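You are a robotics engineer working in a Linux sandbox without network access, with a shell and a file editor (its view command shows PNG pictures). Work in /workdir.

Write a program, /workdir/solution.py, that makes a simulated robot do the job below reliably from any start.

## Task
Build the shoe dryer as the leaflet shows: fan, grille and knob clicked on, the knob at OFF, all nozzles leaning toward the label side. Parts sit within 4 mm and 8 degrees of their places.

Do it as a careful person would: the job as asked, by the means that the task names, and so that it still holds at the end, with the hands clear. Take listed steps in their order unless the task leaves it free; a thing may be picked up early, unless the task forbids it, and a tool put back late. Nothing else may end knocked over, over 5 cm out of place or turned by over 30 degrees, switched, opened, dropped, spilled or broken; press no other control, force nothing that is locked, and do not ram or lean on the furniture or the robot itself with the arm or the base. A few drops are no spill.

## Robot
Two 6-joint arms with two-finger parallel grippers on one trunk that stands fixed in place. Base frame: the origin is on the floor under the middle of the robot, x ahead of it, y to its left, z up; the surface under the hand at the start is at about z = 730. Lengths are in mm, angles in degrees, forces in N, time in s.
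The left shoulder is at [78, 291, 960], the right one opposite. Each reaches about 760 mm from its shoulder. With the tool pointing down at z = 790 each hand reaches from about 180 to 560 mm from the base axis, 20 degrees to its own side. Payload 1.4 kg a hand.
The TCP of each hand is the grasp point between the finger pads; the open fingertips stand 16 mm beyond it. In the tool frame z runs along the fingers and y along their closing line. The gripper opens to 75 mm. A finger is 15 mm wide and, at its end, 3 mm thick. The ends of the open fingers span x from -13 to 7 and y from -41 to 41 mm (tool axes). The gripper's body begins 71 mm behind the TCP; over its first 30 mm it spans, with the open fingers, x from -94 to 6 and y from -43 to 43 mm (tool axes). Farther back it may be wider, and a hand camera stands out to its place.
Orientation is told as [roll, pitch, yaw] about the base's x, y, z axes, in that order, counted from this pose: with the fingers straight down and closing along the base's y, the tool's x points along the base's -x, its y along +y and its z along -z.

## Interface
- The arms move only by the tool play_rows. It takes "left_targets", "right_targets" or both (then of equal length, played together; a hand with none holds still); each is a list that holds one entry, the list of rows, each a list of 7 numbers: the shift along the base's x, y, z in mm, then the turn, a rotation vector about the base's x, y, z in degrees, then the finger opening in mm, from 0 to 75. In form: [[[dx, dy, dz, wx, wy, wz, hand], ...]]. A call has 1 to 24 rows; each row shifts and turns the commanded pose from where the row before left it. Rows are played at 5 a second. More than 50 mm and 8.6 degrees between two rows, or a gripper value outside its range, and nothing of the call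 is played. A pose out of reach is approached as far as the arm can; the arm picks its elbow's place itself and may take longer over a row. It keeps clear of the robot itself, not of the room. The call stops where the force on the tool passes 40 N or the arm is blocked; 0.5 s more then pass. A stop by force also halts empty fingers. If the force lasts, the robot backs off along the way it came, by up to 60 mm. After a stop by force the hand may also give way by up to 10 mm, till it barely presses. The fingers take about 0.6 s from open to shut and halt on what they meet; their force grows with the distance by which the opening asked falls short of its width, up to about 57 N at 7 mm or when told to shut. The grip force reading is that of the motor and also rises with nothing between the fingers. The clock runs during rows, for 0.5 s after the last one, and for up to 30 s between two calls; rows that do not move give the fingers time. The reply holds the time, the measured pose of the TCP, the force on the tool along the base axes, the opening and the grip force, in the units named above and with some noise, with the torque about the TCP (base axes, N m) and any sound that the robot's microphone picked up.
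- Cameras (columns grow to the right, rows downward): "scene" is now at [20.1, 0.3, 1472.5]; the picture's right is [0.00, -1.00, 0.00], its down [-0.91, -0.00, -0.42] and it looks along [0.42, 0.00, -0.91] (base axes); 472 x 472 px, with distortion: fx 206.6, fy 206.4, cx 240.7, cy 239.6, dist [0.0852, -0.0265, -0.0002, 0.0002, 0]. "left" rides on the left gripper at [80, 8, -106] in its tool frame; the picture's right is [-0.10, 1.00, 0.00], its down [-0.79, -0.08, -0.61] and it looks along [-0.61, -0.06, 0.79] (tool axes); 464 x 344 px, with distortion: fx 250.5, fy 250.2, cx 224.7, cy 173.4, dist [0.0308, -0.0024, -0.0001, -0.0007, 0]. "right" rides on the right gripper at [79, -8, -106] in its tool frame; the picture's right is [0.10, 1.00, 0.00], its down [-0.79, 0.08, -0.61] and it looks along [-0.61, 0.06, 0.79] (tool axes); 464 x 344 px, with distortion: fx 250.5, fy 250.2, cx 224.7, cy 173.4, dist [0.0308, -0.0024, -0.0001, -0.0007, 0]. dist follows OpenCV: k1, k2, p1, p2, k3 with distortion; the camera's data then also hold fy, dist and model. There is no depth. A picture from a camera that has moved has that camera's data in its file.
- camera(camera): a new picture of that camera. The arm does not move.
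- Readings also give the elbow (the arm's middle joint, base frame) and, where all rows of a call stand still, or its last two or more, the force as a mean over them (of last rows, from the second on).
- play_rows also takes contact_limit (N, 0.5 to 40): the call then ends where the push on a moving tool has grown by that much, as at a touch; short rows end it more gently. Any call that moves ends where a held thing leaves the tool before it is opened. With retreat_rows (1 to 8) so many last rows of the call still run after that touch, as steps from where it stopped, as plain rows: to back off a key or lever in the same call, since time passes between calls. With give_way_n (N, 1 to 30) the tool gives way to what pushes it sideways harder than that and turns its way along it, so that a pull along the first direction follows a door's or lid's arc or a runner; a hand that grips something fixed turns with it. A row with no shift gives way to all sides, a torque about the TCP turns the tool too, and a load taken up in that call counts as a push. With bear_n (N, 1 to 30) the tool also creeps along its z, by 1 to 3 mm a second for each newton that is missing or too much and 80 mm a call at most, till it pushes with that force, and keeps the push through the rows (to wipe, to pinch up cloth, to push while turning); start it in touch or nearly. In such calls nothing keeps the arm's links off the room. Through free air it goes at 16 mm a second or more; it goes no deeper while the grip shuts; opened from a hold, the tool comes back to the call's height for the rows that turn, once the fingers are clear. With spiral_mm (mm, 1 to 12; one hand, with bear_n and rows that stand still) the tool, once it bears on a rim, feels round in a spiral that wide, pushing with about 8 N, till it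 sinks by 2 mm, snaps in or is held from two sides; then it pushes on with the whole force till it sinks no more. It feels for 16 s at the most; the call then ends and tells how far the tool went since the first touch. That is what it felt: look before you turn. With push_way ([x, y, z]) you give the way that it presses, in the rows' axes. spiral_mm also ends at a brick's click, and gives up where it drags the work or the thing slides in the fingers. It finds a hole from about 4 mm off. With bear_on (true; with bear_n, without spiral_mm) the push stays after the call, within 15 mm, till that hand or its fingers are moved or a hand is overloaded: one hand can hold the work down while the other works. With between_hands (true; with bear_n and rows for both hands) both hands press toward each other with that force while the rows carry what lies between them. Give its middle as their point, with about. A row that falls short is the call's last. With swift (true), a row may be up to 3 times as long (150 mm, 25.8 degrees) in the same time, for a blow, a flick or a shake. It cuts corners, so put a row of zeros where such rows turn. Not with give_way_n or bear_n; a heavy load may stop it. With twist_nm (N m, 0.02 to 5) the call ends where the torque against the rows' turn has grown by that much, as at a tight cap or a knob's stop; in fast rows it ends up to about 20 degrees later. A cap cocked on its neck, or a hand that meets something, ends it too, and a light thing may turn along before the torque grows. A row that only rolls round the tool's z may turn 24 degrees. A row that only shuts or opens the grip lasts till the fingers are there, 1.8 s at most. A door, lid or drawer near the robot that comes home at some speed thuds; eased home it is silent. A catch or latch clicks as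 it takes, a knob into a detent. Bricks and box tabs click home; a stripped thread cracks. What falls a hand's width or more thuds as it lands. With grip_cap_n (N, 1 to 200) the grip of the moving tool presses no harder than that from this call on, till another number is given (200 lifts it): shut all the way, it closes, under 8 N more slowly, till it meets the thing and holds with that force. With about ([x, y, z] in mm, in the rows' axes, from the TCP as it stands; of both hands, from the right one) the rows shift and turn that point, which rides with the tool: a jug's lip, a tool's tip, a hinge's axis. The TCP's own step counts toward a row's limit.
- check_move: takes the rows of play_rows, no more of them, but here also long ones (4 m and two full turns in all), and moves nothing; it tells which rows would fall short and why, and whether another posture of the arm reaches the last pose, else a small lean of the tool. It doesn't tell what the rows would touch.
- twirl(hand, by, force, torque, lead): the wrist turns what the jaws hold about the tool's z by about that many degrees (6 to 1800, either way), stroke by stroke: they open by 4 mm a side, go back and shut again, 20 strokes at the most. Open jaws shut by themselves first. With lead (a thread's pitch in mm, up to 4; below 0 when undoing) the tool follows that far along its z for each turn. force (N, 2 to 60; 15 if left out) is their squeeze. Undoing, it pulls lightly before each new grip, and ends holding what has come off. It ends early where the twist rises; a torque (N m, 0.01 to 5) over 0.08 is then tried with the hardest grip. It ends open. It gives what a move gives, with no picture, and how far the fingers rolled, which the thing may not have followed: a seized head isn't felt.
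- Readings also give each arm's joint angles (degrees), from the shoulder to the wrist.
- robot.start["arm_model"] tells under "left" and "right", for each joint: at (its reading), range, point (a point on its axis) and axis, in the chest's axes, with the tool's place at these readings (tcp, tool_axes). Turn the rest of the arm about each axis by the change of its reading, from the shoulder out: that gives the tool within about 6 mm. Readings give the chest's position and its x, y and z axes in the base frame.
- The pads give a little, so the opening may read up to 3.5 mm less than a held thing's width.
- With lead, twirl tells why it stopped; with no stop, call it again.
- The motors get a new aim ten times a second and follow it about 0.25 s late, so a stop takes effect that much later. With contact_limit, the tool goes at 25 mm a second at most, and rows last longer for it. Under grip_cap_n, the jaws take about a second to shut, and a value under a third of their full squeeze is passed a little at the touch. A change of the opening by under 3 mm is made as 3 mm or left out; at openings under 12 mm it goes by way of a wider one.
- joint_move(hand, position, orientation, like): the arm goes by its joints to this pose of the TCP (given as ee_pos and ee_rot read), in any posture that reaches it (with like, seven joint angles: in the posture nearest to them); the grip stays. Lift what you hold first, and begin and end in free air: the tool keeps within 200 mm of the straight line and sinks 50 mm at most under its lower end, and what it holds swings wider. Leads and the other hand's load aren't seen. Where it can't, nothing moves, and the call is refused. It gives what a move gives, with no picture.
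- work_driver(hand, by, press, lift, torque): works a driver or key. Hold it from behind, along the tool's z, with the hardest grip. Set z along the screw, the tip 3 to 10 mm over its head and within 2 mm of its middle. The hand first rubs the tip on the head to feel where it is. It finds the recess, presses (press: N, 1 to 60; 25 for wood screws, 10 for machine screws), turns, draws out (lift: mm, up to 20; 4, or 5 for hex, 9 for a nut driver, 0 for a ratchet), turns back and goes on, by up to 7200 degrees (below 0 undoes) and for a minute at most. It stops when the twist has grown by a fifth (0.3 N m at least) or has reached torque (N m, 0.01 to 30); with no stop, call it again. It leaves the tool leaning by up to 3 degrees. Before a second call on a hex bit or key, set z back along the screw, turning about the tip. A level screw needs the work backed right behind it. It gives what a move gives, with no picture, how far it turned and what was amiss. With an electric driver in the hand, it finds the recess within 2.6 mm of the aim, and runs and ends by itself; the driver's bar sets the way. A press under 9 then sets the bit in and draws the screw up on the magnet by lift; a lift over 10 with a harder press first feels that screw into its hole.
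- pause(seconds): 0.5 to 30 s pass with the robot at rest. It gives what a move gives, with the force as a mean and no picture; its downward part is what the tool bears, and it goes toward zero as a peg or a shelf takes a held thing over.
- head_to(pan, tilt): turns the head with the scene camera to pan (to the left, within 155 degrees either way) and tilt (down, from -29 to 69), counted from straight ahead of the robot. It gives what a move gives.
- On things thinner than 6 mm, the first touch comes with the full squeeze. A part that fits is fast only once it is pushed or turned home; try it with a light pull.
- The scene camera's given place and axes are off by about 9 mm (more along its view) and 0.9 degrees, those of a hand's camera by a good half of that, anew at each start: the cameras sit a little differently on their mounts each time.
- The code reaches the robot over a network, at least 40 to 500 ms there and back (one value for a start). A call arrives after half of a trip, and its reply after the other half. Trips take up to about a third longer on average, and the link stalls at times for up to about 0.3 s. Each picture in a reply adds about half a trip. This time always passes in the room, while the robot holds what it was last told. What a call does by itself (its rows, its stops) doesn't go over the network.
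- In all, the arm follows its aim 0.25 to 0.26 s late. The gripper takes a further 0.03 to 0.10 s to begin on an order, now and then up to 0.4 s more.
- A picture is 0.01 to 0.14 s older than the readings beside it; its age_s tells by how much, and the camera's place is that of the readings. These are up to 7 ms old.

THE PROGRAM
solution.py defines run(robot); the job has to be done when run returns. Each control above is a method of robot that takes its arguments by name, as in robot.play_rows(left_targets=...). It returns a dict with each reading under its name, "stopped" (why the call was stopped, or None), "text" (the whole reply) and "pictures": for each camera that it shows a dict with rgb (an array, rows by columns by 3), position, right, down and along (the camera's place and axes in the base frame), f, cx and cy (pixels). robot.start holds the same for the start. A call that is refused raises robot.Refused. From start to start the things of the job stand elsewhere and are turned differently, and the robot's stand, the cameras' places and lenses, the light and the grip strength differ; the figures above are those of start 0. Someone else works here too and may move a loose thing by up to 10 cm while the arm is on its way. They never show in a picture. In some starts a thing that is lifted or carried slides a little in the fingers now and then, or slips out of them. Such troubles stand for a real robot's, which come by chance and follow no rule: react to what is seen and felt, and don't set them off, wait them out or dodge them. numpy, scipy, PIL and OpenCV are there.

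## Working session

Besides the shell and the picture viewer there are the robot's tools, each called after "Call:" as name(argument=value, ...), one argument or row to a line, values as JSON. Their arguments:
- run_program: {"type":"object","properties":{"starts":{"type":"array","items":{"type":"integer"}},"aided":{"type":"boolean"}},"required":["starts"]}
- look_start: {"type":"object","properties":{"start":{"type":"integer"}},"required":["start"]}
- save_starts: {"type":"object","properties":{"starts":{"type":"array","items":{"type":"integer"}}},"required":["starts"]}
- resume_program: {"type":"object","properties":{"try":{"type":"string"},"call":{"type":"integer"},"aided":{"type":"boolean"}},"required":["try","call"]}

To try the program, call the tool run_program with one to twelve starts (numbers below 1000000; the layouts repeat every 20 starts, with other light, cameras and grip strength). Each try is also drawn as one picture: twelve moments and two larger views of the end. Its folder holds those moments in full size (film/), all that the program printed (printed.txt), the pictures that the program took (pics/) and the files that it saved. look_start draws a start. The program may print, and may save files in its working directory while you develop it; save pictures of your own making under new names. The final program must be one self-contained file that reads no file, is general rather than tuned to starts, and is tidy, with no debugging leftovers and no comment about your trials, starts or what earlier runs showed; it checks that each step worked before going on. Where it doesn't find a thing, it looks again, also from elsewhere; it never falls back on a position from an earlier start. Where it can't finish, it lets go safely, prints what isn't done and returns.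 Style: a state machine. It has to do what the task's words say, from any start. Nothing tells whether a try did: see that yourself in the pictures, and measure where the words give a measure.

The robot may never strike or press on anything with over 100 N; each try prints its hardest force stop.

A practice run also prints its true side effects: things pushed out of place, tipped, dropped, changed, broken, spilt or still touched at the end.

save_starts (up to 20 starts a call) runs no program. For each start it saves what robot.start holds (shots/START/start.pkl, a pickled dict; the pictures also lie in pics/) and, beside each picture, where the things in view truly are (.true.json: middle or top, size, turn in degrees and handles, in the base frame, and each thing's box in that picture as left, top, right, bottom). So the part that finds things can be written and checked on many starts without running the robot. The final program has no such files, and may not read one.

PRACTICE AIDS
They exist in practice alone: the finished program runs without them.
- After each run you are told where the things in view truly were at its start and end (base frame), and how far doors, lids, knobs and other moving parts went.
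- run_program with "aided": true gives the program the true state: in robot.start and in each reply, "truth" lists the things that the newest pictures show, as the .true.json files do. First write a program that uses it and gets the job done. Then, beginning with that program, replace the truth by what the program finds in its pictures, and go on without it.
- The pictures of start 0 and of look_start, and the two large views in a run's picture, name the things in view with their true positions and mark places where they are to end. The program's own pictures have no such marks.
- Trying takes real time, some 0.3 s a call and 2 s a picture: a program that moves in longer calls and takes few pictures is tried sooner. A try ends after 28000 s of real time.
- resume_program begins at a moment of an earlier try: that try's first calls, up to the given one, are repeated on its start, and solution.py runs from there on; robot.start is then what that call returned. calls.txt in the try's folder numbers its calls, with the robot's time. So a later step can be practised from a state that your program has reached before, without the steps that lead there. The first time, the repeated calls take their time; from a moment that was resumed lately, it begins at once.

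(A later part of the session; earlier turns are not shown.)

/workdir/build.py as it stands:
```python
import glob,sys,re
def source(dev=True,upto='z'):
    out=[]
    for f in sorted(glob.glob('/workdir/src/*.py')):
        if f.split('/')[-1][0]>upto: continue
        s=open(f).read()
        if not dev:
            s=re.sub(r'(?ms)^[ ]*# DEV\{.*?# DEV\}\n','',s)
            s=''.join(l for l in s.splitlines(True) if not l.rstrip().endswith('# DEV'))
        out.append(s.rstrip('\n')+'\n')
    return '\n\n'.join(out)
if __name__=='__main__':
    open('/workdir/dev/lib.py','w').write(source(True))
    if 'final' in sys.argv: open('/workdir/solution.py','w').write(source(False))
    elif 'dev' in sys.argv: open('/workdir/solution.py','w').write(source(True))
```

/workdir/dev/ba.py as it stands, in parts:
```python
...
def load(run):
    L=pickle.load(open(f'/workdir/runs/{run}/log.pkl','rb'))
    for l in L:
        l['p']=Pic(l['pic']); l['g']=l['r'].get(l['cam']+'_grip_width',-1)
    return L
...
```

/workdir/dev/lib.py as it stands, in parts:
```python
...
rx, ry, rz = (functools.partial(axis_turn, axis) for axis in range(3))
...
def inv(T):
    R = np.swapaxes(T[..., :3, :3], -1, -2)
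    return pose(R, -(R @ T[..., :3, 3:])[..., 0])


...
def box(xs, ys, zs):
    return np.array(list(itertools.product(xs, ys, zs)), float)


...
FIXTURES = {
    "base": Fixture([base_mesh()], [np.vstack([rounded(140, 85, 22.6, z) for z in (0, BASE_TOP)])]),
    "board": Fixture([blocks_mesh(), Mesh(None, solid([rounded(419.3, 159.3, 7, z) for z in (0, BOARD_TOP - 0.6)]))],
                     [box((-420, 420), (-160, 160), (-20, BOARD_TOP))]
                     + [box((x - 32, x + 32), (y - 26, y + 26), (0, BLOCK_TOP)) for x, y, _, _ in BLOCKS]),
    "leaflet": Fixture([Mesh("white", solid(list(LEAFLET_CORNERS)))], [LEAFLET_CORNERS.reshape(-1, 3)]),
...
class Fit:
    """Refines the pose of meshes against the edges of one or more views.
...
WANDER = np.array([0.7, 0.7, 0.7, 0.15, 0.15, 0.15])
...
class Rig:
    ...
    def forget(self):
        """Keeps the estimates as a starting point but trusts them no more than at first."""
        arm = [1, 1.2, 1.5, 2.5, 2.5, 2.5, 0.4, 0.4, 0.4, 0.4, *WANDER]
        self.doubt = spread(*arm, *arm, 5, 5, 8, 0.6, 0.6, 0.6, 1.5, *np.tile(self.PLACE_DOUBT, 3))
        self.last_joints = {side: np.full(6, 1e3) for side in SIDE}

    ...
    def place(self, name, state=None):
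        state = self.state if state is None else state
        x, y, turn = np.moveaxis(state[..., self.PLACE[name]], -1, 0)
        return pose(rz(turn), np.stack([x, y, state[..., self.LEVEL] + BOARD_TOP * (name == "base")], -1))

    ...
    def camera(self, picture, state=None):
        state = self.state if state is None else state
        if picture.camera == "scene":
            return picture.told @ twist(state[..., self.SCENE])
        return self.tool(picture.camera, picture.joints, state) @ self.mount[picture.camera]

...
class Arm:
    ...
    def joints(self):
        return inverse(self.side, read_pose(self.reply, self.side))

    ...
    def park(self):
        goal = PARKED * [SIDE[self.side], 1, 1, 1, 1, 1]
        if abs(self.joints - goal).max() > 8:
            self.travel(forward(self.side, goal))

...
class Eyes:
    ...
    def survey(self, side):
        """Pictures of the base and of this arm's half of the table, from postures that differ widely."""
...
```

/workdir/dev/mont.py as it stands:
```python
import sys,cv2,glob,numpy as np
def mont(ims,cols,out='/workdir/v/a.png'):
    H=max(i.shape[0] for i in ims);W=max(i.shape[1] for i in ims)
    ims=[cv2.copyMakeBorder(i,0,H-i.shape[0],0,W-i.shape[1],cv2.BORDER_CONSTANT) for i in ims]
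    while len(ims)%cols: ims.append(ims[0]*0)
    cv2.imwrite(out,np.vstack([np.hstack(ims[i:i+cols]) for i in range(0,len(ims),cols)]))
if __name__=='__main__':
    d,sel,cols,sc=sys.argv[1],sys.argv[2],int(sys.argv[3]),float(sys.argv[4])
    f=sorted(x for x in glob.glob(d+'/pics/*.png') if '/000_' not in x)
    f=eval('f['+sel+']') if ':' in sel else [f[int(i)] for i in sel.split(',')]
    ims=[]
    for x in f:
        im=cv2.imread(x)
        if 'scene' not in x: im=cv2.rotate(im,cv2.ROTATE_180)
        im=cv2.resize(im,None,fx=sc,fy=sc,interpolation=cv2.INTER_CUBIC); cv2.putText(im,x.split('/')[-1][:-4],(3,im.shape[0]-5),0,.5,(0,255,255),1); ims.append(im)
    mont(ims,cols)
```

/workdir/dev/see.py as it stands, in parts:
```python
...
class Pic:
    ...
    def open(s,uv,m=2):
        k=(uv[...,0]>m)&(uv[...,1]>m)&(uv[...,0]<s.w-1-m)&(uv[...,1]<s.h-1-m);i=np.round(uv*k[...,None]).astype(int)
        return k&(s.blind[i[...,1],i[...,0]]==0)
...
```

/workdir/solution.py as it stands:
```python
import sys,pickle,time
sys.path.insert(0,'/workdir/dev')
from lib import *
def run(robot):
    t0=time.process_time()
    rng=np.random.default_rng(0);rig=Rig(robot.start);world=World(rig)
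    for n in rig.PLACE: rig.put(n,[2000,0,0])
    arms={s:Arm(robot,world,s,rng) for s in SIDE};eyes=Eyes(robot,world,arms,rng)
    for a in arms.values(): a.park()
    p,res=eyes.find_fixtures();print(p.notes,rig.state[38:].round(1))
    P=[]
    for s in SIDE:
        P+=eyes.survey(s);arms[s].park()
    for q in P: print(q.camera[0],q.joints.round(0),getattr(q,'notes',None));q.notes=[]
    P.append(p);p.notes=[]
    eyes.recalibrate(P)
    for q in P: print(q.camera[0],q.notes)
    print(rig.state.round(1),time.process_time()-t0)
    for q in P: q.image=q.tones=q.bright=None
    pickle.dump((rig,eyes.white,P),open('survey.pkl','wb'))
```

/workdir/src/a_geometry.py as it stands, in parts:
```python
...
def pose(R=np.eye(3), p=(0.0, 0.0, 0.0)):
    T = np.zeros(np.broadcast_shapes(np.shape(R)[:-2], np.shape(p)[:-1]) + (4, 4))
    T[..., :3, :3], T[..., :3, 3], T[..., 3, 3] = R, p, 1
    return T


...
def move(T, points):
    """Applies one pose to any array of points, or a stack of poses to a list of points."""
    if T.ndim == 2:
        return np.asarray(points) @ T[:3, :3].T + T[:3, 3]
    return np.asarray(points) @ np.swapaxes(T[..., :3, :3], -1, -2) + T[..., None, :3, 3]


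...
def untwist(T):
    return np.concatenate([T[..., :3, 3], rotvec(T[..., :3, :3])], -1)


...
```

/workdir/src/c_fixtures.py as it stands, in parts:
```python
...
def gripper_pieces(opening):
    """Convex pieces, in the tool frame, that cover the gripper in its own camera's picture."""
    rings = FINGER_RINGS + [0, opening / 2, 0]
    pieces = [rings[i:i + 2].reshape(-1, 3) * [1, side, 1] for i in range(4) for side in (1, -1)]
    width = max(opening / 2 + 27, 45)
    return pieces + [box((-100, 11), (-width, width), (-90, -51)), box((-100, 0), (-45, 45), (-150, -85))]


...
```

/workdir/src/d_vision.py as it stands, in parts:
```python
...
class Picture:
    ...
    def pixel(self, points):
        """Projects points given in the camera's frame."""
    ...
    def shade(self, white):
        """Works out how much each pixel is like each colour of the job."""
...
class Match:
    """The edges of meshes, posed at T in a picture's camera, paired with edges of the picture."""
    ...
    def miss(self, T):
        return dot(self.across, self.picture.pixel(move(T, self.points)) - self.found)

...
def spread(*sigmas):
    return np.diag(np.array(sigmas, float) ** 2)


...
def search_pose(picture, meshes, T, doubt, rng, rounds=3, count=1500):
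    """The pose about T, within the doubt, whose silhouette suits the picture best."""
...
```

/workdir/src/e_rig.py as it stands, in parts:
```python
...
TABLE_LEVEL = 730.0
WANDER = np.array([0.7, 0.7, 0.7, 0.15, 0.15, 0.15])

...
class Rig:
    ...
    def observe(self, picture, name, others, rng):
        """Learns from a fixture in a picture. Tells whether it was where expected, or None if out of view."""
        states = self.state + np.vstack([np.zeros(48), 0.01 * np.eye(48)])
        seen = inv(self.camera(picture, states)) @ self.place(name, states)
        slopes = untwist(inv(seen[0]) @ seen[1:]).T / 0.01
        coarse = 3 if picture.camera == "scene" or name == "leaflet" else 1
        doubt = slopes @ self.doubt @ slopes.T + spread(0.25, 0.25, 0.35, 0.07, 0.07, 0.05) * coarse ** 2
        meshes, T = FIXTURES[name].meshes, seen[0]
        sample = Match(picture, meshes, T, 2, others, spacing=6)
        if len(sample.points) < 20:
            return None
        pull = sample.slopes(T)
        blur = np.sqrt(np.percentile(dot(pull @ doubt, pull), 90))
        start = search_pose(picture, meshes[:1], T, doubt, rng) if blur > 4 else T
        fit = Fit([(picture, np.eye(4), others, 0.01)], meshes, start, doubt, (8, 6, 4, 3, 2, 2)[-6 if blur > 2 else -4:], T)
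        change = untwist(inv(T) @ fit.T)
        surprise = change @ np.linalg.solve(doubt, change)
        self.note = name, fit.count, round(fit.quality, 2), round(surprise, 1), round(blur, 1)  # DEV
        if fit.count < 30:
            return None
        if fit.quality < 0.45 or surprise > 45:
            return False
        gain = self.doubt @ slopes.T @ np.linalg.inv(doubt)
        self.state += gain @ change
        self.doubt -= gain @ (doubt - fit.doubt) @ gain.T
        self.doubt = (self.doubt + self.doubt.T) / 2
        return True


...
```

```bash
cd /workdir/dev; head -c 2500 ../runs/011_start0/printed.txt | sed 's/np.float64//g' | head -30; cat >> sh.py <<'E'
def load_survey(run):
    rig,white,P=pickle.load(open(f'/workdir/runs/{run}/survey.pkl','rb'))
    for p in P: p.image=cv2.GaussianBlur(p.raw.astype(np.float32),(0,0),.7);p.shade(white[p.camera])
    return rig,white,P
def hitdraw(pic,items,sc=1.5,others=()):
    im=(255*(pic.raw[...,::-1]/255.)**.7).astype(np.uint8);im[pic.blind>0]=im[pic.blind>0]//2+np.array([50,0,0],np.uint8)
    im=cv2.resize(im,None,fx=sc,fy=sc,interpolation=cv2.INTER_CUBIC)
    for meshes,T in items:
        M=Match(pic,meshes,T,2,[o for o in others if o[0] not in meshes]);uv=(pic.pixel(move(T,M.points))+.5)*sc-.5;ok=(abs(M.miss(T))<1)&(M.weight>.15)
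        for u,o in zip(uv,ok): cv2.circle(im,(int(round(u[0])),int(round(u[1]))),1,(0,255,0) if o else (0,0,255),-1)
    return im if pic.camera=='scene' else cv2.rotate(im,cv2.ROTATE_180)
E
cat > t12.py <<'E'
from sh import *
rig,white,P=load_survey(sys.argv[1]);ims=[]
for i in eval(sys.argv[2]):
    p=P[i];it=[(FIXTURES[n].meshes,inv(p.T)@rig.place(n)) for n in FIXTURES]
    ims.append(hitdraw(p,it,1.35,[(m[0],T) for m,T in it[:2]])[:464])
mont(ims,3)
E
python3 t12.py 011_start0 "[0,5,6,11,17,18]"
```

```text
[(True, 'board', 247, (0.65), (3.8), (6.0)), (True, 'base', 99, (0.92), (0.4), (4.0)), (True, 'leaflet', 93, (0.68), (0.8), (4.3))] [729.5 485.   78.8 -89.7 437.8  76.7 -89.7 717.9  52.4 -10.1]
mount left [ 3.42 -5.28 -0.62 -0.28  0.22  0.07] 0.92
mount right [1.13 0.51 7.45 0.32 0.19 0.15] 0.89
l [-29.  47.  47.  80.   2.   4.] [(True, 'base', 283, (0.83), (6.2), (27.5)), (False, 'board', 112, (0.41), (1.8), (2.1))]
l [-23.  22.  87.  55.  -6.   1.] [(True, 'base', 292, (0.81), (1.3), (2.7)), (False, 'board', 144, (0.41), (2.1), (1.8))]
l [-13.  45.  56.  78. -16.  89.] [(True, 'base', 254, (0.85), (3.0), (1.5)), (True, 'board', 85, (0.87), (3.2), (1.9))]
l [-61.   4. 113.  63.  26.  -5.] [(True, 'base', 202, (0.91), (3.1), (1.9)), (True, 'board', 63, (0.79), (1.6), (0.6))]
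l [  8.  -4. 120.  59.   1. -23.] [(False, 'base', 61, (0.14), (1.1), (1.2)), (True, 'board', 283, (0.46), (3.0), (1.7))]
l [36. 22. 86. 67. -2.  2.] [(False, 'board', 186, (0.28), (0.4), (1.7))]
l [  9.  52.  46.  75.  18. -88.] [(False, 'board', 175, (0.38), (1.6), (1.5))]
l [ -6.  24.  89.  45.   6. -80.] [(True, 'base', 84, (0.94), (9.0), (1.2)), (False, 'board', 134, (0.18), (0.7), (0.9))]
l [  9.  11. 103.  54.  -2.  82.] [(False, 'board', 236, (0.38), (3.0), (1.3))]
r [37. 36. 66. 55.  7.  8.] [(True, 'base', 244, (0.81), (4.4), (25.7)), (True, 'board', 135, (0.52), (0.8), (0.6))]
r [ 41.  54.  35.  75.  -3. -47.] [(True, 'base', 286, (0.76), (2.5), (2.3))]
r [47. 48. 50. 68. -5. 94.] [(True, 'base', 286, (0.61), (1.9), (1.5)), (False, 'board', 109, (0.27), (2.1), (0.7))]
r [ 53.   4. 113.  47.  -4.  -9.] [(True, 'base', 198, (0.83), (1.3), (1.6)), (False, 'board', 163, (0.11), (2.2), (0.7))]
r [-11.  -1. 119.  60.  27. -22.] [(True, 'base', 1
```

View /workdir/v/a.png

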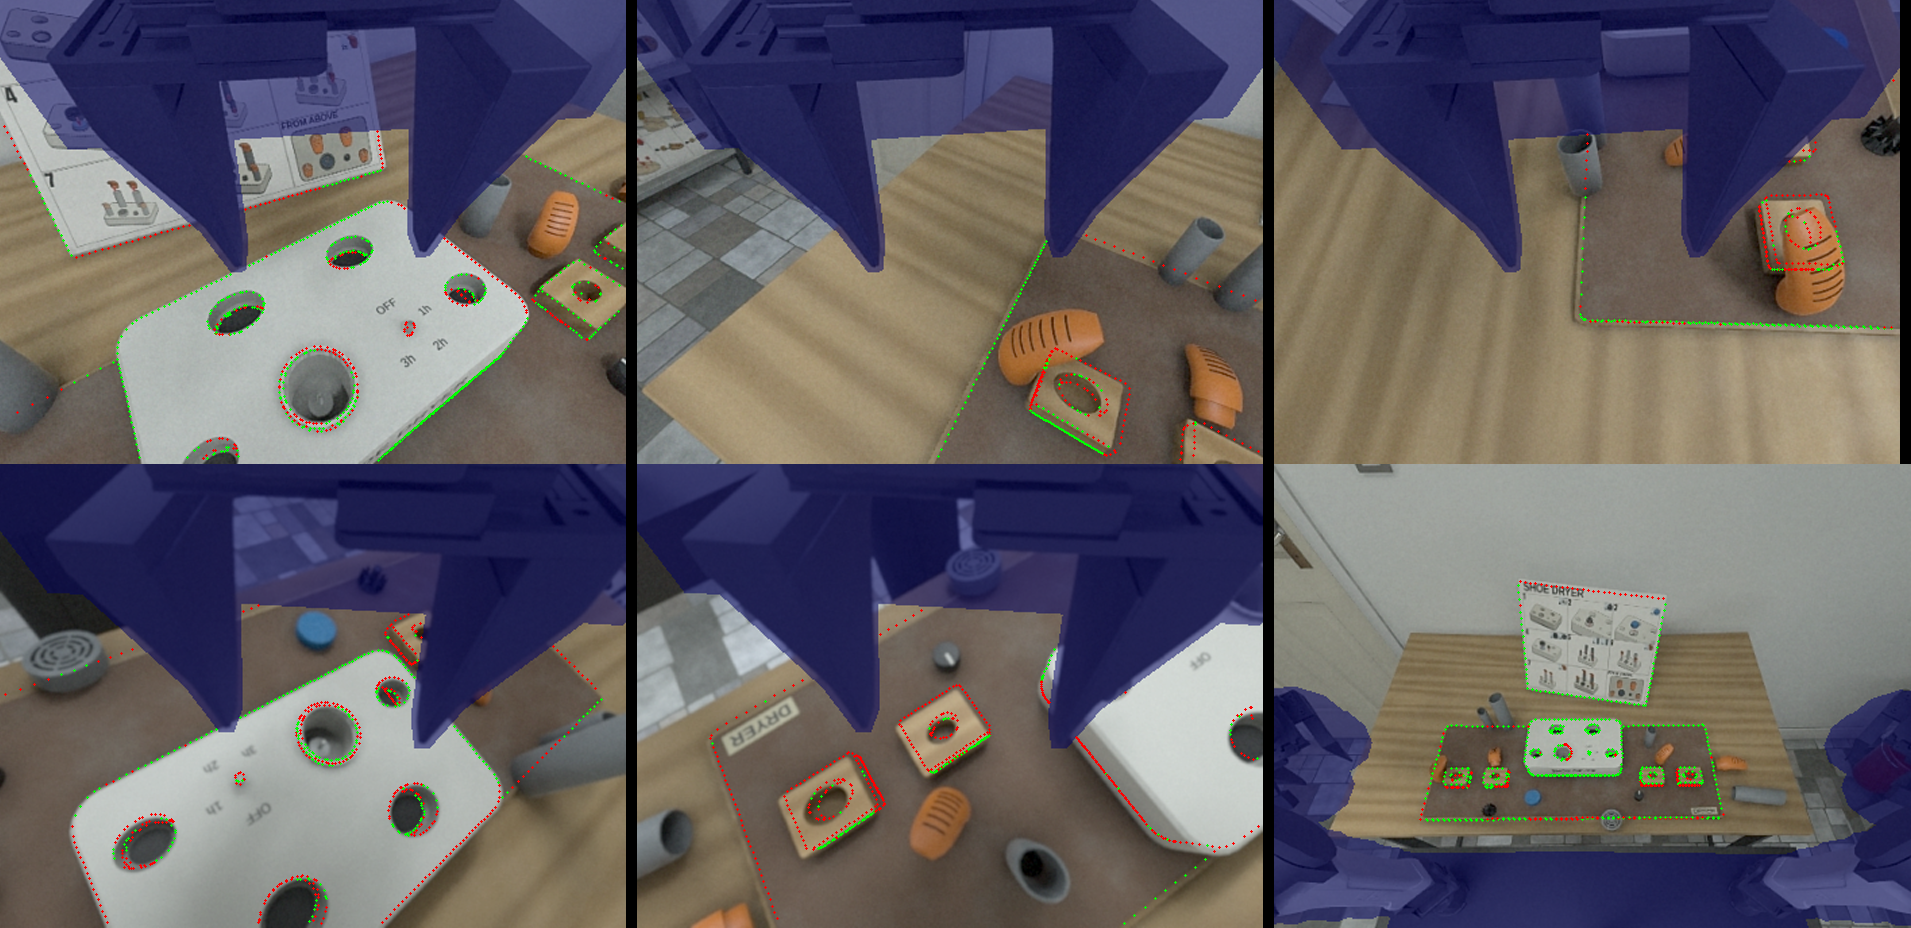

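```bash
cd /workdir/dev; cat > t13.py <<'E'
from sh import *
from scipy.optimize import least_squares
rig,white,P=load_survey(sys.argv[1]);rng=np.random.default_rng(0);O=[]
B=pose(rz(float(sys.argv[4])),[float(sys.argv[2]),float(sys.argv[3]),740]);Bo=pose(rz(-90),[float(sys.argv[5]),float(sys.argv[3]),730])
for i,p in enumerate(P[:-1]):
    for n in ('base','board'):
        T=inv(p.T)@rig.place(n);ms=FIXTURES[n].meshes[:1];oth=[(FIXTURES['base'].meshes[0],inv(p.T)@rig.place('base'))] if n=='board' else []
        M=Match(p,ms,T,2,oth)
        if len(M.points)<60: continue
        c=M.points.mean(0);C=pose(p=c);A=np.eye(6);A[:3,3:]=np.radians(np.array([[0,-c[2],c[1]],[c[2],0,-c[0]],[-c[1],c[0],0]]))
        D=A@spread(4,4,4,.7,.7,.7)@A.T
        f=Fit([(p,np.eye(4),oth,.01)],ms,search_pose(p,ms,T,D,rng),D,(8,6,4,3,2,2),T)
        print(i,p.camera[0],n,f.count,round(f.quality,2),untwist(inv(T@C)@f.T@C))
        if f.quality>.55: O.append((p,n,f))
def res(x,full=False):
    r=[]
    for p,n,f in O:
        s=x.copy();s[10:16]=s[26:32]=0
        e=untwist(inv(f.T)@inv(rig.camera(p,s))@rig.place(n,s));c=inv(f.T)[:3,3]+150*inv(f.T)[:3,2]
        A=np.eye(6);A[:3,3:]=np.radians(np.array([[0,-c[2],c[1]],[c[2],0,-c[0]],[-c[1],c[0],0]]))
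        S=f.doubt+A@spread(*WANDER)@A.T
        r.append(np.linalg.solve(np.linalg.cholesky(S),e) if not full else np.linalg.solve(A,e))
    if full: return np.array(r)
    rig.forget();x0=np.zeros(48);x0[38:]=[730,*rig.state[39:]]
    return np.r_[np.ravel(r),(x-x0)/np.sqrt(np.diag(rig.doubt))]
s=least_squares(res,rig.state,loss='soft_l1');x=s.x
print(x[:10],x[16:26],x[38:45],sep='\n');R=res(x,True)
for (p,n,f),r,c in zip(O,R,(s.fun[:len(O)*6].reshape(-1,6)**2).sum(1)): print(p.camera[0],n,p.joints.round(0),r,round(c,1))
E
python3 t13.py 011_start0 485 70 -90 430
```

```text
0 l base 291 0.83 [0.59 0.27 1.19 0.03 0.01 0.04]
0 l board 78 0.78 [ 0.12  0.23  1.26 -0.16 -0.1  -0.37]
1 l base 292 0.81 [ 0.11  1.18  1.02  0.04 -0.05 -0.39]
1 l board 102 0.77 [-0.49 -0.76  0.8   0.07 -0.17 -0.72]
2 l base 255 0.84 [ 0.56  0.65  0.97  0.16 -0.03  0.08]
3 l base 193 0.91 [ 0.23 -0.19  0.96 -0.04 -0.17 -0.1 ]
4 l base 66 0.91 [-3.14 -2.28 -3.7  -0.3   0.42  0.13]
4 l board 186 0.84 [-3.67  1.42 -2.37  0.03  0.5  -0.37]
5 l board 120 0.76 [-3.38  1.76 -5.67  0.28  0.15 -0.32]
6 l board 102 0.71 [-3.36  3.45 -3.44  0.17  0.33 -0.14]
7 l base 84 0.94 [ 0.03  0.52  0.49 -0.08  0.44  0.02]
7 l board 89 0.72 [ 0.51  3.87 -0.35  0.3   0.04 -0.31]
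8 l board 150 0.75 [-0.39  0.29 -1.66  0.09  0.02 -0.2 ]
9 r base 244 0.8 [ 0.13  0.09 -0.23  0.    0.01 -0.05]
9 r board 94 0.87 [ 1.11  4.38 -0.29  0.21 -0.12 -0.58]
10 r base 290 0.76 [-0.62  0.4  -0.18 -0.02 -0.    0.04]
11 r base 283 0.81 [ 0.63  1.51  1.78  0.06 -0.25  0.15]
11 r board 38 0.37 [ 0.55  4.14 -1.85 -0.06  0.01 -0.09]
12 r base 194 0.83 [ 0.16 -0.65  0.58 -0.18  0.02  0.01]
12 r board 67 0.96 [-0.24  0.88 -0.87  0.05 -0.07 -0.16]
13 r base 138 0.74 [ 0.11 -0.3   0.1  -0.1  -0.14 -0.14]
13 r board 175 0.81 [ 0.17 -0.05 -0.57  0.53  0.15 -0.22]
14 r board 80 0.86 [ 1.62 -2.94 -4.53  0.05  0.03 -0.16]
15 r board 154 0.65 [ 5.1  -2.31 -3.64 -0.13 -0.72 -0.15]
16 r base 73 0.73 [-2.38 -2.66 -4.34  0.01  0.02  0.14]
16 r board 91 0.55 [ 0.2   0.21 -0.97 -0.16 -0.21 -0.12]
17 r base 80 0.96 [ 5.11  2.49  1.4   0.27 -0.34  0.09]
17 r board 192 0.56 [ 4.75  3.3   1.84 -0.19 -0.41 -0.32]
[ 0.83 -0.81  0.47 -0.68 -1.98 -4.2   0.66  0.06  0.55  0.77]
[ 1.03 -0.27 -0.26 -1.24 -2.35 -2.38  0.4   0.18  0.27  0.22]
[727.62 487.23  73.1  -89.47 431.84  72.43 -89.54]
l base [-29.  47.  47.  80.   2.   4.] [-0.67 -0.67 -1.15  0.44 -0.04  0.03] 9.3
l board [-29.  47.  47.  80.   2.   4.] [ 0.35 -1.38 -0.61  0.63  0.07 -0.02] 2.8
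l base [-23.  22.  87.  55.  -6.   1.] [ 0.67 -0.58 -0.64  0.46  0.1  -0.06] 8.4
l board [-23.  22.  87.  55.  -6.   1.] [ 1.31 -0.41  0.4   0.43  0.22 -0.2 ] 2.5
l base [-13.  45.  56.  78. -16.  89.] [-0.93 -0.14 -0.76  0.25  0.15 -0.01] 4.6
l base [-61.   4. 113.  63.  26.  -5.] [ 0.27 -0.79 -2.4   0.48  0.68  0.31] 26.6
l base [  8.  -4. 120.  59.   1. -23.] [ 0.83 -0.3   0.27  0.21 -0.2   0.03] 4.1
l board [  8.  -4. 120.  59.   1. -23.] [ 1.3  -0.01  1.43 -0.11 -0.28  0.06] 8.5
l board [36. 22. 86. 67. -2.  2.] [ 1.39  1.01  4.7  -0.28  0.12  0.15] 15.7
l board [  9.  52.  46.  75.  18. -88.] [ 1.09 -0.33  3.61  0.13  0.24 -0.05] 5.1
l base [ -6.  24.  89.  45.   6. -80.] [-1.   -2.24 -0.62  0.45 -0.42  0.09] 3.6
l board [ -6.  24.  89.  45.   6. -80.] [ 0.2  -1.2   0.51  0.06 -0.02 -0.06] 1.7
l board [  9.  11. 103.  54.  -2.  82.] [ 0.03  0.45  0.68 -0.21  0.25 -0.  ] 2.5
r base [37. 36. 66. 55.  7.  8.] [-0.41 -0.32  0.17  0.45 -0.25 -0.12] 7.2
r board [37. 36. 66. 55.  7.  8.] [-1.04  0.16 -0.71  0.24 -0.11 -0.05] 2.1
r base [ 41.  54.  35.  75.  -3. -47.] [ 0.79 -0.26 -1.04  0.57 -0.33 -0.12] 17.3
r base [47. 48. 50. 68. -5. 94.] [-0.93 -2.05 -2.16  0.47  0.01  0.03] 16.6
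r base [ 53.   4. 113.  47.  -4.  -9.] [ 0.32 -0.05 -2.2   0.68 -0.29 -0.07] 12.9
r board [ 53.   4. 113.  47.  -4.  -9.] [ 0.4  -0.74  0.02  0.44 -0.2  -0.36] 6.6
r base [-11.  -1. 119.  60.  27. -22.] [ 0.51  0.34 -1.05  0.35  0.34  0.33] 8.1
r board [-11.  -1. 119.  60.  27. -22.] [-1.03  0.17  1.3  -0.28  0.06 -0.06] 3.0
r board [-22.  32.  80.  80.   9. -33.] [-0.23  0.51  3.35  0.08 -0.3   0.02] 4.9
r board [-11.  47.  49.  77.  12.  68.] [-1.2  -0.49  1.29  0.28  0.41 -0.16] 11.9
r base [   9.   53.   44.   72.   17. -107.] [ 2.96  0.84  4.94 -0.   -0.2  -0.02] 36.4
r base [ 32.  23.  95.  59. -14. 113.] [-3.16 -1.64 -0.85  0.22 -0.23  0.03] 14.6
r board [ 32.  23.  95.  59. -14. 113.] [-2.23 -4.32 -0.55  0.68 -0.16 -0.02] 18.2
```

```bash
cd /workdir; python3 - <<'E'
s=open('src/e_rig.py').read()
s=s.replace("WANDER = np.array([0.7, 0.7, 0.7, 0.15, 0.15, 0.15])","WANDER = np.array([1.5, 1.5, 1.5, 0.3, 0.3, 0.3])")
s=s.replace("if blur > 4 else T","if blur > 2 else T")
s=s.replace("fit.count, round(fit.quality, 2), round(surprise, 1), round(blur, 1)","fit.count, *np.round([fit.quality, surprise, blur], 2).tolist()")
open('src/e_rig.py','w').write(s)
s=open('src/c_fixtures.py').read()
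s=s.replace("""    width = max(opening / 2 + 27, 45)
    return pieces + [box((-100, 11), (-width, width), (-90, -51)), box((-100, 0), (-45, 45), (-150, -85))]""","""    pieces += [box((-100, 11), (side * (opening / 2 - 1), side * (opening / 2 + 26)), (-70, -51)) for side in (1, -1)]
    return pieces + [box((-100, 10), (-46, 46), (-90, -57)), box((-100, 0), (-45, 45), (-150, -85))]""")
open('src/c_fixtures.py','w').write(s)
s=open('solution.py').read()
s=s.replace("P+=eyes.survey(s);arms[s].park()","P+=eyes.survey(s);P+=eyes.survey(s);arms[s].park()").replace("    for q in P: print(q.camera[0],q.joints.round(0),getattr(q,'notes',None));q.notes=[]\n","    for q in P: q.notes=[]\n").replace("    for q in P: print(q.camera[0],q.notes)\n","    print([n for q in P for n in q.notes if not n[0]][:5])\n").replace("rig.state.round(1),","rig.state[38:].round(1).tolist(),").replace("print(p.notes,rig.state[38:].round(1))","")
open('solution.py','w').write(s)
E
python3 build.py
```

```text
(no output)
```

Call:
run_program(
  starts=[3,8,16,19],
)

```text
start 3: the program ran to its end; ended at 194 s after 80 calls; force stops 0; side effects: none; picture: runs/012_start3/film.png
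truly, at the start (base frame, mm): white dryer base middle [544.0, -44.0, 775.0], turned -96.0 degrees; blue air filter middle [324.0, 174.0, 747.0], turned -16.0 degrees; short air tube middle [624.0, 261.0, 777.0], turned 171.0 degrees; small orange nozzle middle [493.0, 238.0, 771.0], turned -94.0 degrees; short air tube middle [543.0, -283.0, 777.0], turned -34.0 degrees; small orange nozzle middle [417.0, -262.0, 775.0], turned -91.0 degrees; long air tube middle [624.0, 194.0, 805.0], turned -156.0 degrees; large orange nozzle middle [493.0, 324.0, 780.0], turned -86.0 degrees; long air tube middle [382.0, -417.0, 805.0], turned -124.0 degrees; large orange nozzle middle [469.0, -389.0, 756.0], turned -18.0 degrees; black fan rotor middle [343.0, 306.0, 754.0], turned 55.0 degrees; grey fan grille middle [355.0, -56.0, 749.0], turned -2.0 degrees; black timer knob middle [345.0, -186.0, 748.0], turned -83.0 degrees; brown work board middle [466.0, -33.0, 744.0], turned -91.0 degrees
truly, at the end (base frame, mm): white dryer base middle [544.0, -44.0, 775.0], turned -96.0 degrees; blue air filter middle [324.0, 174.0, 747.0], turned -16.0 degrees; short air tube middle [624.0, 261.0, 777.0], turned 171.0 degrees; small orange nozzle middle [493.0, 238.0, 771.0], turned -94.0 degrees; short air tube middle [543.0, -283.0, 777.0], turned -34.0 degrees; small orange nozzle middle [417.0, -262.0, 775.0], turned -91.0 degrees; long air tube middle [624.0, 194.0, 805.0], turned -156.0 degrees; large orange nozzle middle [493.0, 324.0, 780.0], turned -86.0 degrees; long air tube middle [382.0, -417.0, 805.0], turned -124.0 degrees; large orange nozzle middle [469.0, -389.0, 756.0], turned -18.0 degrees; black fan rotor middle [343.0, 306.0, 754.0], turned 55.0 degrees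; grey fan grille middle [355.0, -56.0, 749.0], turned -2.0 degrees; black timer knob middle [345.0, -186.0, 748.0], turned -83.0 degrees
mount left [ 5.01  4.43 12.28  0.09 -0.08 -0.68] 0.95
mount left [ 5.11  4.41 12.24  0.08 -0.12 -0.66] 0.81
mount right [ 1.83 -2.54 -9.6   0.19 -0.37 -0.51] 0.88
mount right [ 1.64 -2.45 -9.58  0.23 -0.29 -0.49] 0.94
mount left [ 4.18  4.47 12.08  0.08  0.25 -0.79] 0.91
mount right [ 2.02 -2.33 -9.71  0.26 -0.44 -0.52] 0.91
[(False, 'board', 123, 0.4, 0.84, 0.59), (False, 'board', 38, 0.29, 0.02, 0.74), (False, 'board', 42, 0.25, 0.35, 0.61), (False, 'board', 236, 0.19, 0.71, 1.81), (False, 'board', 229, 0.4, 4.32, 1.66)]
[731.9, 554.4, -16.1, -92.9, 475.6, -8.8, -87.9, 778.1, 9.4, 3.0] 15.250300975

start 8: the program ran to its end; ended at 163 s after 80 calls; force stops 0; side effects: none; picture: runs/012_start8/film.png
truly, at the start (base frame, mm): white dryer base middle [546.0, -88.0, 775.0], turned -2.0 degrees; blue air filter middle [337.0, 104.0, 747.0], turned -119.0 degrees; short air tube middle [618.0, 182.0, 777.0], turned 126.0 degrees; small orange nozzle middle [407.0, 139.0, 771.0], turned 93.0 degrees; short air tube middle [636.0, -281.0, 777.0], turned -56.0 degrees; small orange nozzle middle [416.0, -287.0, 771.0], turned 110.0 degrees; long air tube middle [672.0, 298.0, 795.0], turned -54.0 degrees; large orange nozzle middle [447.0, 251.0, 780.0], turned -144.0 degrees; long air tube middle [353.0, -377.0, 805.0], turned -98.0 degrees; large orange nozzle middle [479.0, -372.0, 780.0], turned -125.0 degrees; black fan rotor middle [446.0, 364.0, 754.0], turned 133.0 degrees; grey fan grille middle [320.0, -112.0, 749.0], turned 78.0 degrees; black timer knob middle [368.0, -208.0, 748.0],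 turned -162.0 degrees; brown work board middle [485.0, -52.0, 744.0], turned -91.0 degrees
truly, at the end (base frame, mm): white dryer base middle [546.0, -88.0, 775.0], turned -2.0 degrees; blue air filter middle [337.0, 104.0, 747.0], turned -119.0 degrees; short air tube middle [618.0, 182.0, 777.0], turned 126.0 degrees; small orange nozzle middle [407.0, 139.0, 771.0], turned 93.0 degrees; short air tube middle [636.0, -281.0, 777.0], turned -56.0 degrees; small orange nozzle middle [416.0, -287.0, 771.0], turned 110.0 degrees; long air tube middle [672.0, 298.0, 795.0], turned -54.0 degrees; large orange nozzle middle [447.0, 251.0, 780.0], turned -144.0 degrees; long air tube middle [353.0, -377.0, 805.0], turned -98.0 degrees; large orange nozzle middle [479.0, -372.0, 780.0], turned -125.0 degrees; black fan rotor middle [446.0, 364.0, 754.0], turned 133.0 degrees; grey fan grille middle [320.0, -112.0, 749.0], turned 78.0 degrees; black timer knob middle [368.0, -208.0, 748.0], turned -162.0 degrees
mount left [ 3.900e-01 -5.930e+00  1.292e+01 -1.000e-02  1.400e-01  2.500e-01] 0.93
mount left [ 2.100e-01 -5.880e+00  1.276e+01 -1.000e-02  2.200e-01  2.400e-01] 0.94
mount right [-0.58 -0.02  9.02 -0.01  0.17  0.16] 0.93
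mount right [-0.5  -0.03  9.03 -0.    0.15  0.18] 0.92
mount left [ 0.28 -5.83 12.79  0.02  0.2   0.27] 0.88
mount right [-0.81  0.01  8.99 -0.01  0.26  0.1 ] 0.84
[(False, 'board', 85, 0.4, 1.0, 21.94), (False, 'board', 48, 0.07, 0.02, 1.55), (False, 'board', 187, 0.42, 2.4, 1.39), (False, 'board', 245, 0.16, 1.88, 1.74), (False, 'board', 71, 0.33, 0.58, 1.48)]
[732.1, 538.6, -91.2, -2.7, 478.2, -54.8, -91.4, 759.5, -47.8, 1.5] 13.75782912

start 16: the program ran to its end; ended at 157 s after 79 calls; force stops 0; side effects: none; picture: runs/012_start16/film.png
truly, at the start (base frame, mm): white dryer base middle [435.0, 20.0, 775.0], turned -90.0 degrees; blue air filter middle [211.0, 257.0, 745.0], turned -43.0 degrees; short air tube middle [473.0, 281.0, 777.0], turned 91.0 degrees; small orange nozzle middle [295.0, 198.0, 771.0], turned -52.0 degrees; short air tube middle [598.0, -298.0, 743.0], turned 94.0 degrees; small orange nozzle middle [426.0, -227.0, 771.0], turned -177.0 degrees; long air tube middle [514.0, 400.0, 805.0], turned 11.0 degrees; large orange nozzle middle [314.0, 313.0, 763.0], turned 153.0 degrees; long air tube middle [465.0, -480.0, 746.0], turned -176.0 degrees; large orange nozzle middle [292.0, -285.0, 757.0], turned -36.0 degrees; black fan rotor middle [399.0, 294.0, 754.0], turned -32.0 degrees; grey fan grille middle [210.0, -77.0, 747.0], turned 157.0 degrees; black timer knob middle [252.0, -161.0, 748.0], turned 140.0 degrees; brown work board middle [380.0, 20.0, 744.0], turned -90.0 degrees
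truly, at the end (base frame, mm): white dryer base middle [435.0, 20.0, 775.0], turned -90.0 degrees; blue air filter middle [211.0, 257.0, 745.0], turned -43.0 degrees; short air tube middle [473.0, 281.0, 777.0], turned 91.0 degrees; small orange nozzle middle [295.0, 198.0, 771.0], turned -52.0 degrees; short air tube middle [598.0, -298.0, 743.0], turned 94.0 degrees; small orange nozzle middle [426.0, -227.0, 771.0], turned -177.0 degrees; long air tube middle [514.0, 400.0, 805.0], turned 11.0 degrees; large orange nozzle middle [314.0, 313.0, 763.0], turned 153.0 degrees; long air tube middle [465.0, -480.0, 746.0], turned -176.0 degrees; large orange nozzle middle [292.0, -285.0, 757.0], turned -36.0 degrees; black fan rotor middle [399.0, 294.0, 754.0], turned -32.0 degrees; grey fan grille middle [210.0, -77.0, 747.0], turned 157.0 degrees; black timer knob middle [252.0, -161.0, 748.0], turned 140.0 degrees
mount left [-1.99  3.28 -6.24 -0.02  0.17  0.21] 0.9
mount left [-1.83  3.24 -6.15 -0.04  0.12  0.22] 0.9
mount right [-1.13 -0.09  3.17  0.18  0.23  0.31] 0.98
mount right [-1.03  0.01  3.01  0.2   0.2   0.31] 0.84
mount left [-2.37  3.19 -6.18 -0.08  0.33  0.2 ] 0.85
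mount right [-1.07  0.07  3.01  0.24  0.21  0.33] 0.9
[(False, 'board', 52, 0.16, 0.06, 1.28), (False, 'board', 69, 0.44, 0.76, 0.63), (False, 'base', 39, 0.18, 1.35, 2.29), (False, 'board', 71, 0.34, 0.11, 3.0)]
[731.1, 433.9, 20.4, -89.9, 378.9, 20.4, -89.9, 671.1, 19.4, 2.6] 14.889821723999999

start 19: the program ran to its end; ended at 164 s after 82 calls; force stops 0; side effects: none; picture: runs/012_start19/film.png
truly, at the start (base frame, mm): white dryer base middle [535.0, -130.0, 775.0], turned -90.0 degrees; blue air filter middle [316.0, -94.0, 746.0], turned -164.0 degrees; short air tube middle [609.0, 126.0, 777.0], turned 29.0 degrees; small orange nozzle middle [484.0, 157.0, 771.0], turned 166.0 degrees; small orange nozzle middle [494.0, -331.0, 771.0], turned 65.0 degrees; long air tube middle [733.0, 222.0, 751.0], turned -162.0 degrees; large orange nozzle middle [497.0, 393.0, 752.0], turned -34.0 degrees; long air tube middle [333.0, -420.0, 805.0], turned 123.0 degrees; large orange nozzle middle [539.0, -419.0, 780.0], turned 99.0 degrees; black fan rotor middle [396.0, 43.0, 754.0], turned 42.0 degrees; grey fan grille middle [314.0, -181.0, 748.0], turned 174.0 degrees; black timer knob middle [341.0, -264.0, 748.0], turned -145.0 degrees; brown work board middle [480.0, -130.0, 744.0], turned -90.0 degrees
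truly, at the end (base frame, mm): white dryer base middle [535.0, -130.0, 775.0], turned -90.0 degrees; blue air filter middle [316.0, -94.0, 746.0], turned -164.0 degrees; short air tube middle [609.0, 126.0, 777.0], turned 29.0 degrees; small orange nozzle middle [484.0, 157.0, 771.0], turned 166.0 degrees; short air tube middle [675.0, -357.0, 767.0], turned 48.0 degrees; small orange nozzle middle [494.0, -331.0, 771.0], turned 65.0 degrees; long air tube middle [733.0, 222.0, 751.0], turned -162.0 degrees; large orange nozzle middle [497.0, 393.0, 752.0], turned -34.0 degrees; long air tube middle [333.0, -420.0, 805.0], turned 123.0 degrees; large orange nozzle middle [539.0, -419.0, 780.0], turned 99.0 degrees; black fan rotor middle [396.0, 43.0, 754.0], turned 42.0 degrees; grey fan grille middle [314.0, -181.0, 748.0], turned 174.0 degrees; black timer knob middle [341.0, -264.0, 748.0], turned -145.0 degrees
mount left [ 3.4  -4.88 -7.85  0.05  0.2  -0.14] 0.95
mount left [ 3.39 -4.94 -7.74  0.01  0.21 -0.11] 0.94
mount right [-2.66 -0.99  7.6   0.23 -0.14 -0.17] 0.98
mount right [-2.62 -1.06  7.62  0.19 -0.14 -0.15] 0.92
mount left [ 2.82 -4.98 -7.9  -0.01  0.39 -0.21] 0.91
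mount right [-2.33 -0.91  7.56  0.27 -0.26 -0.12] 0.94
[(False, 'board', 88, 0.24, 0.69, 1.21), (False, 'board', 50, 0.42, 1.96, 0.66), (False, 'board', 53, 0.4, 0.19, 1.88), (False, 'board', 61, 0.42, 2.4, 0.67), (False, 'board', 40, 0.31, 0.4, 0.58)]
[730.3, 533.9, -125.1, -89.6, 478.6, -125.3, -89.5, 767.2, -118.8, 3.1] 13.618691496999999
```

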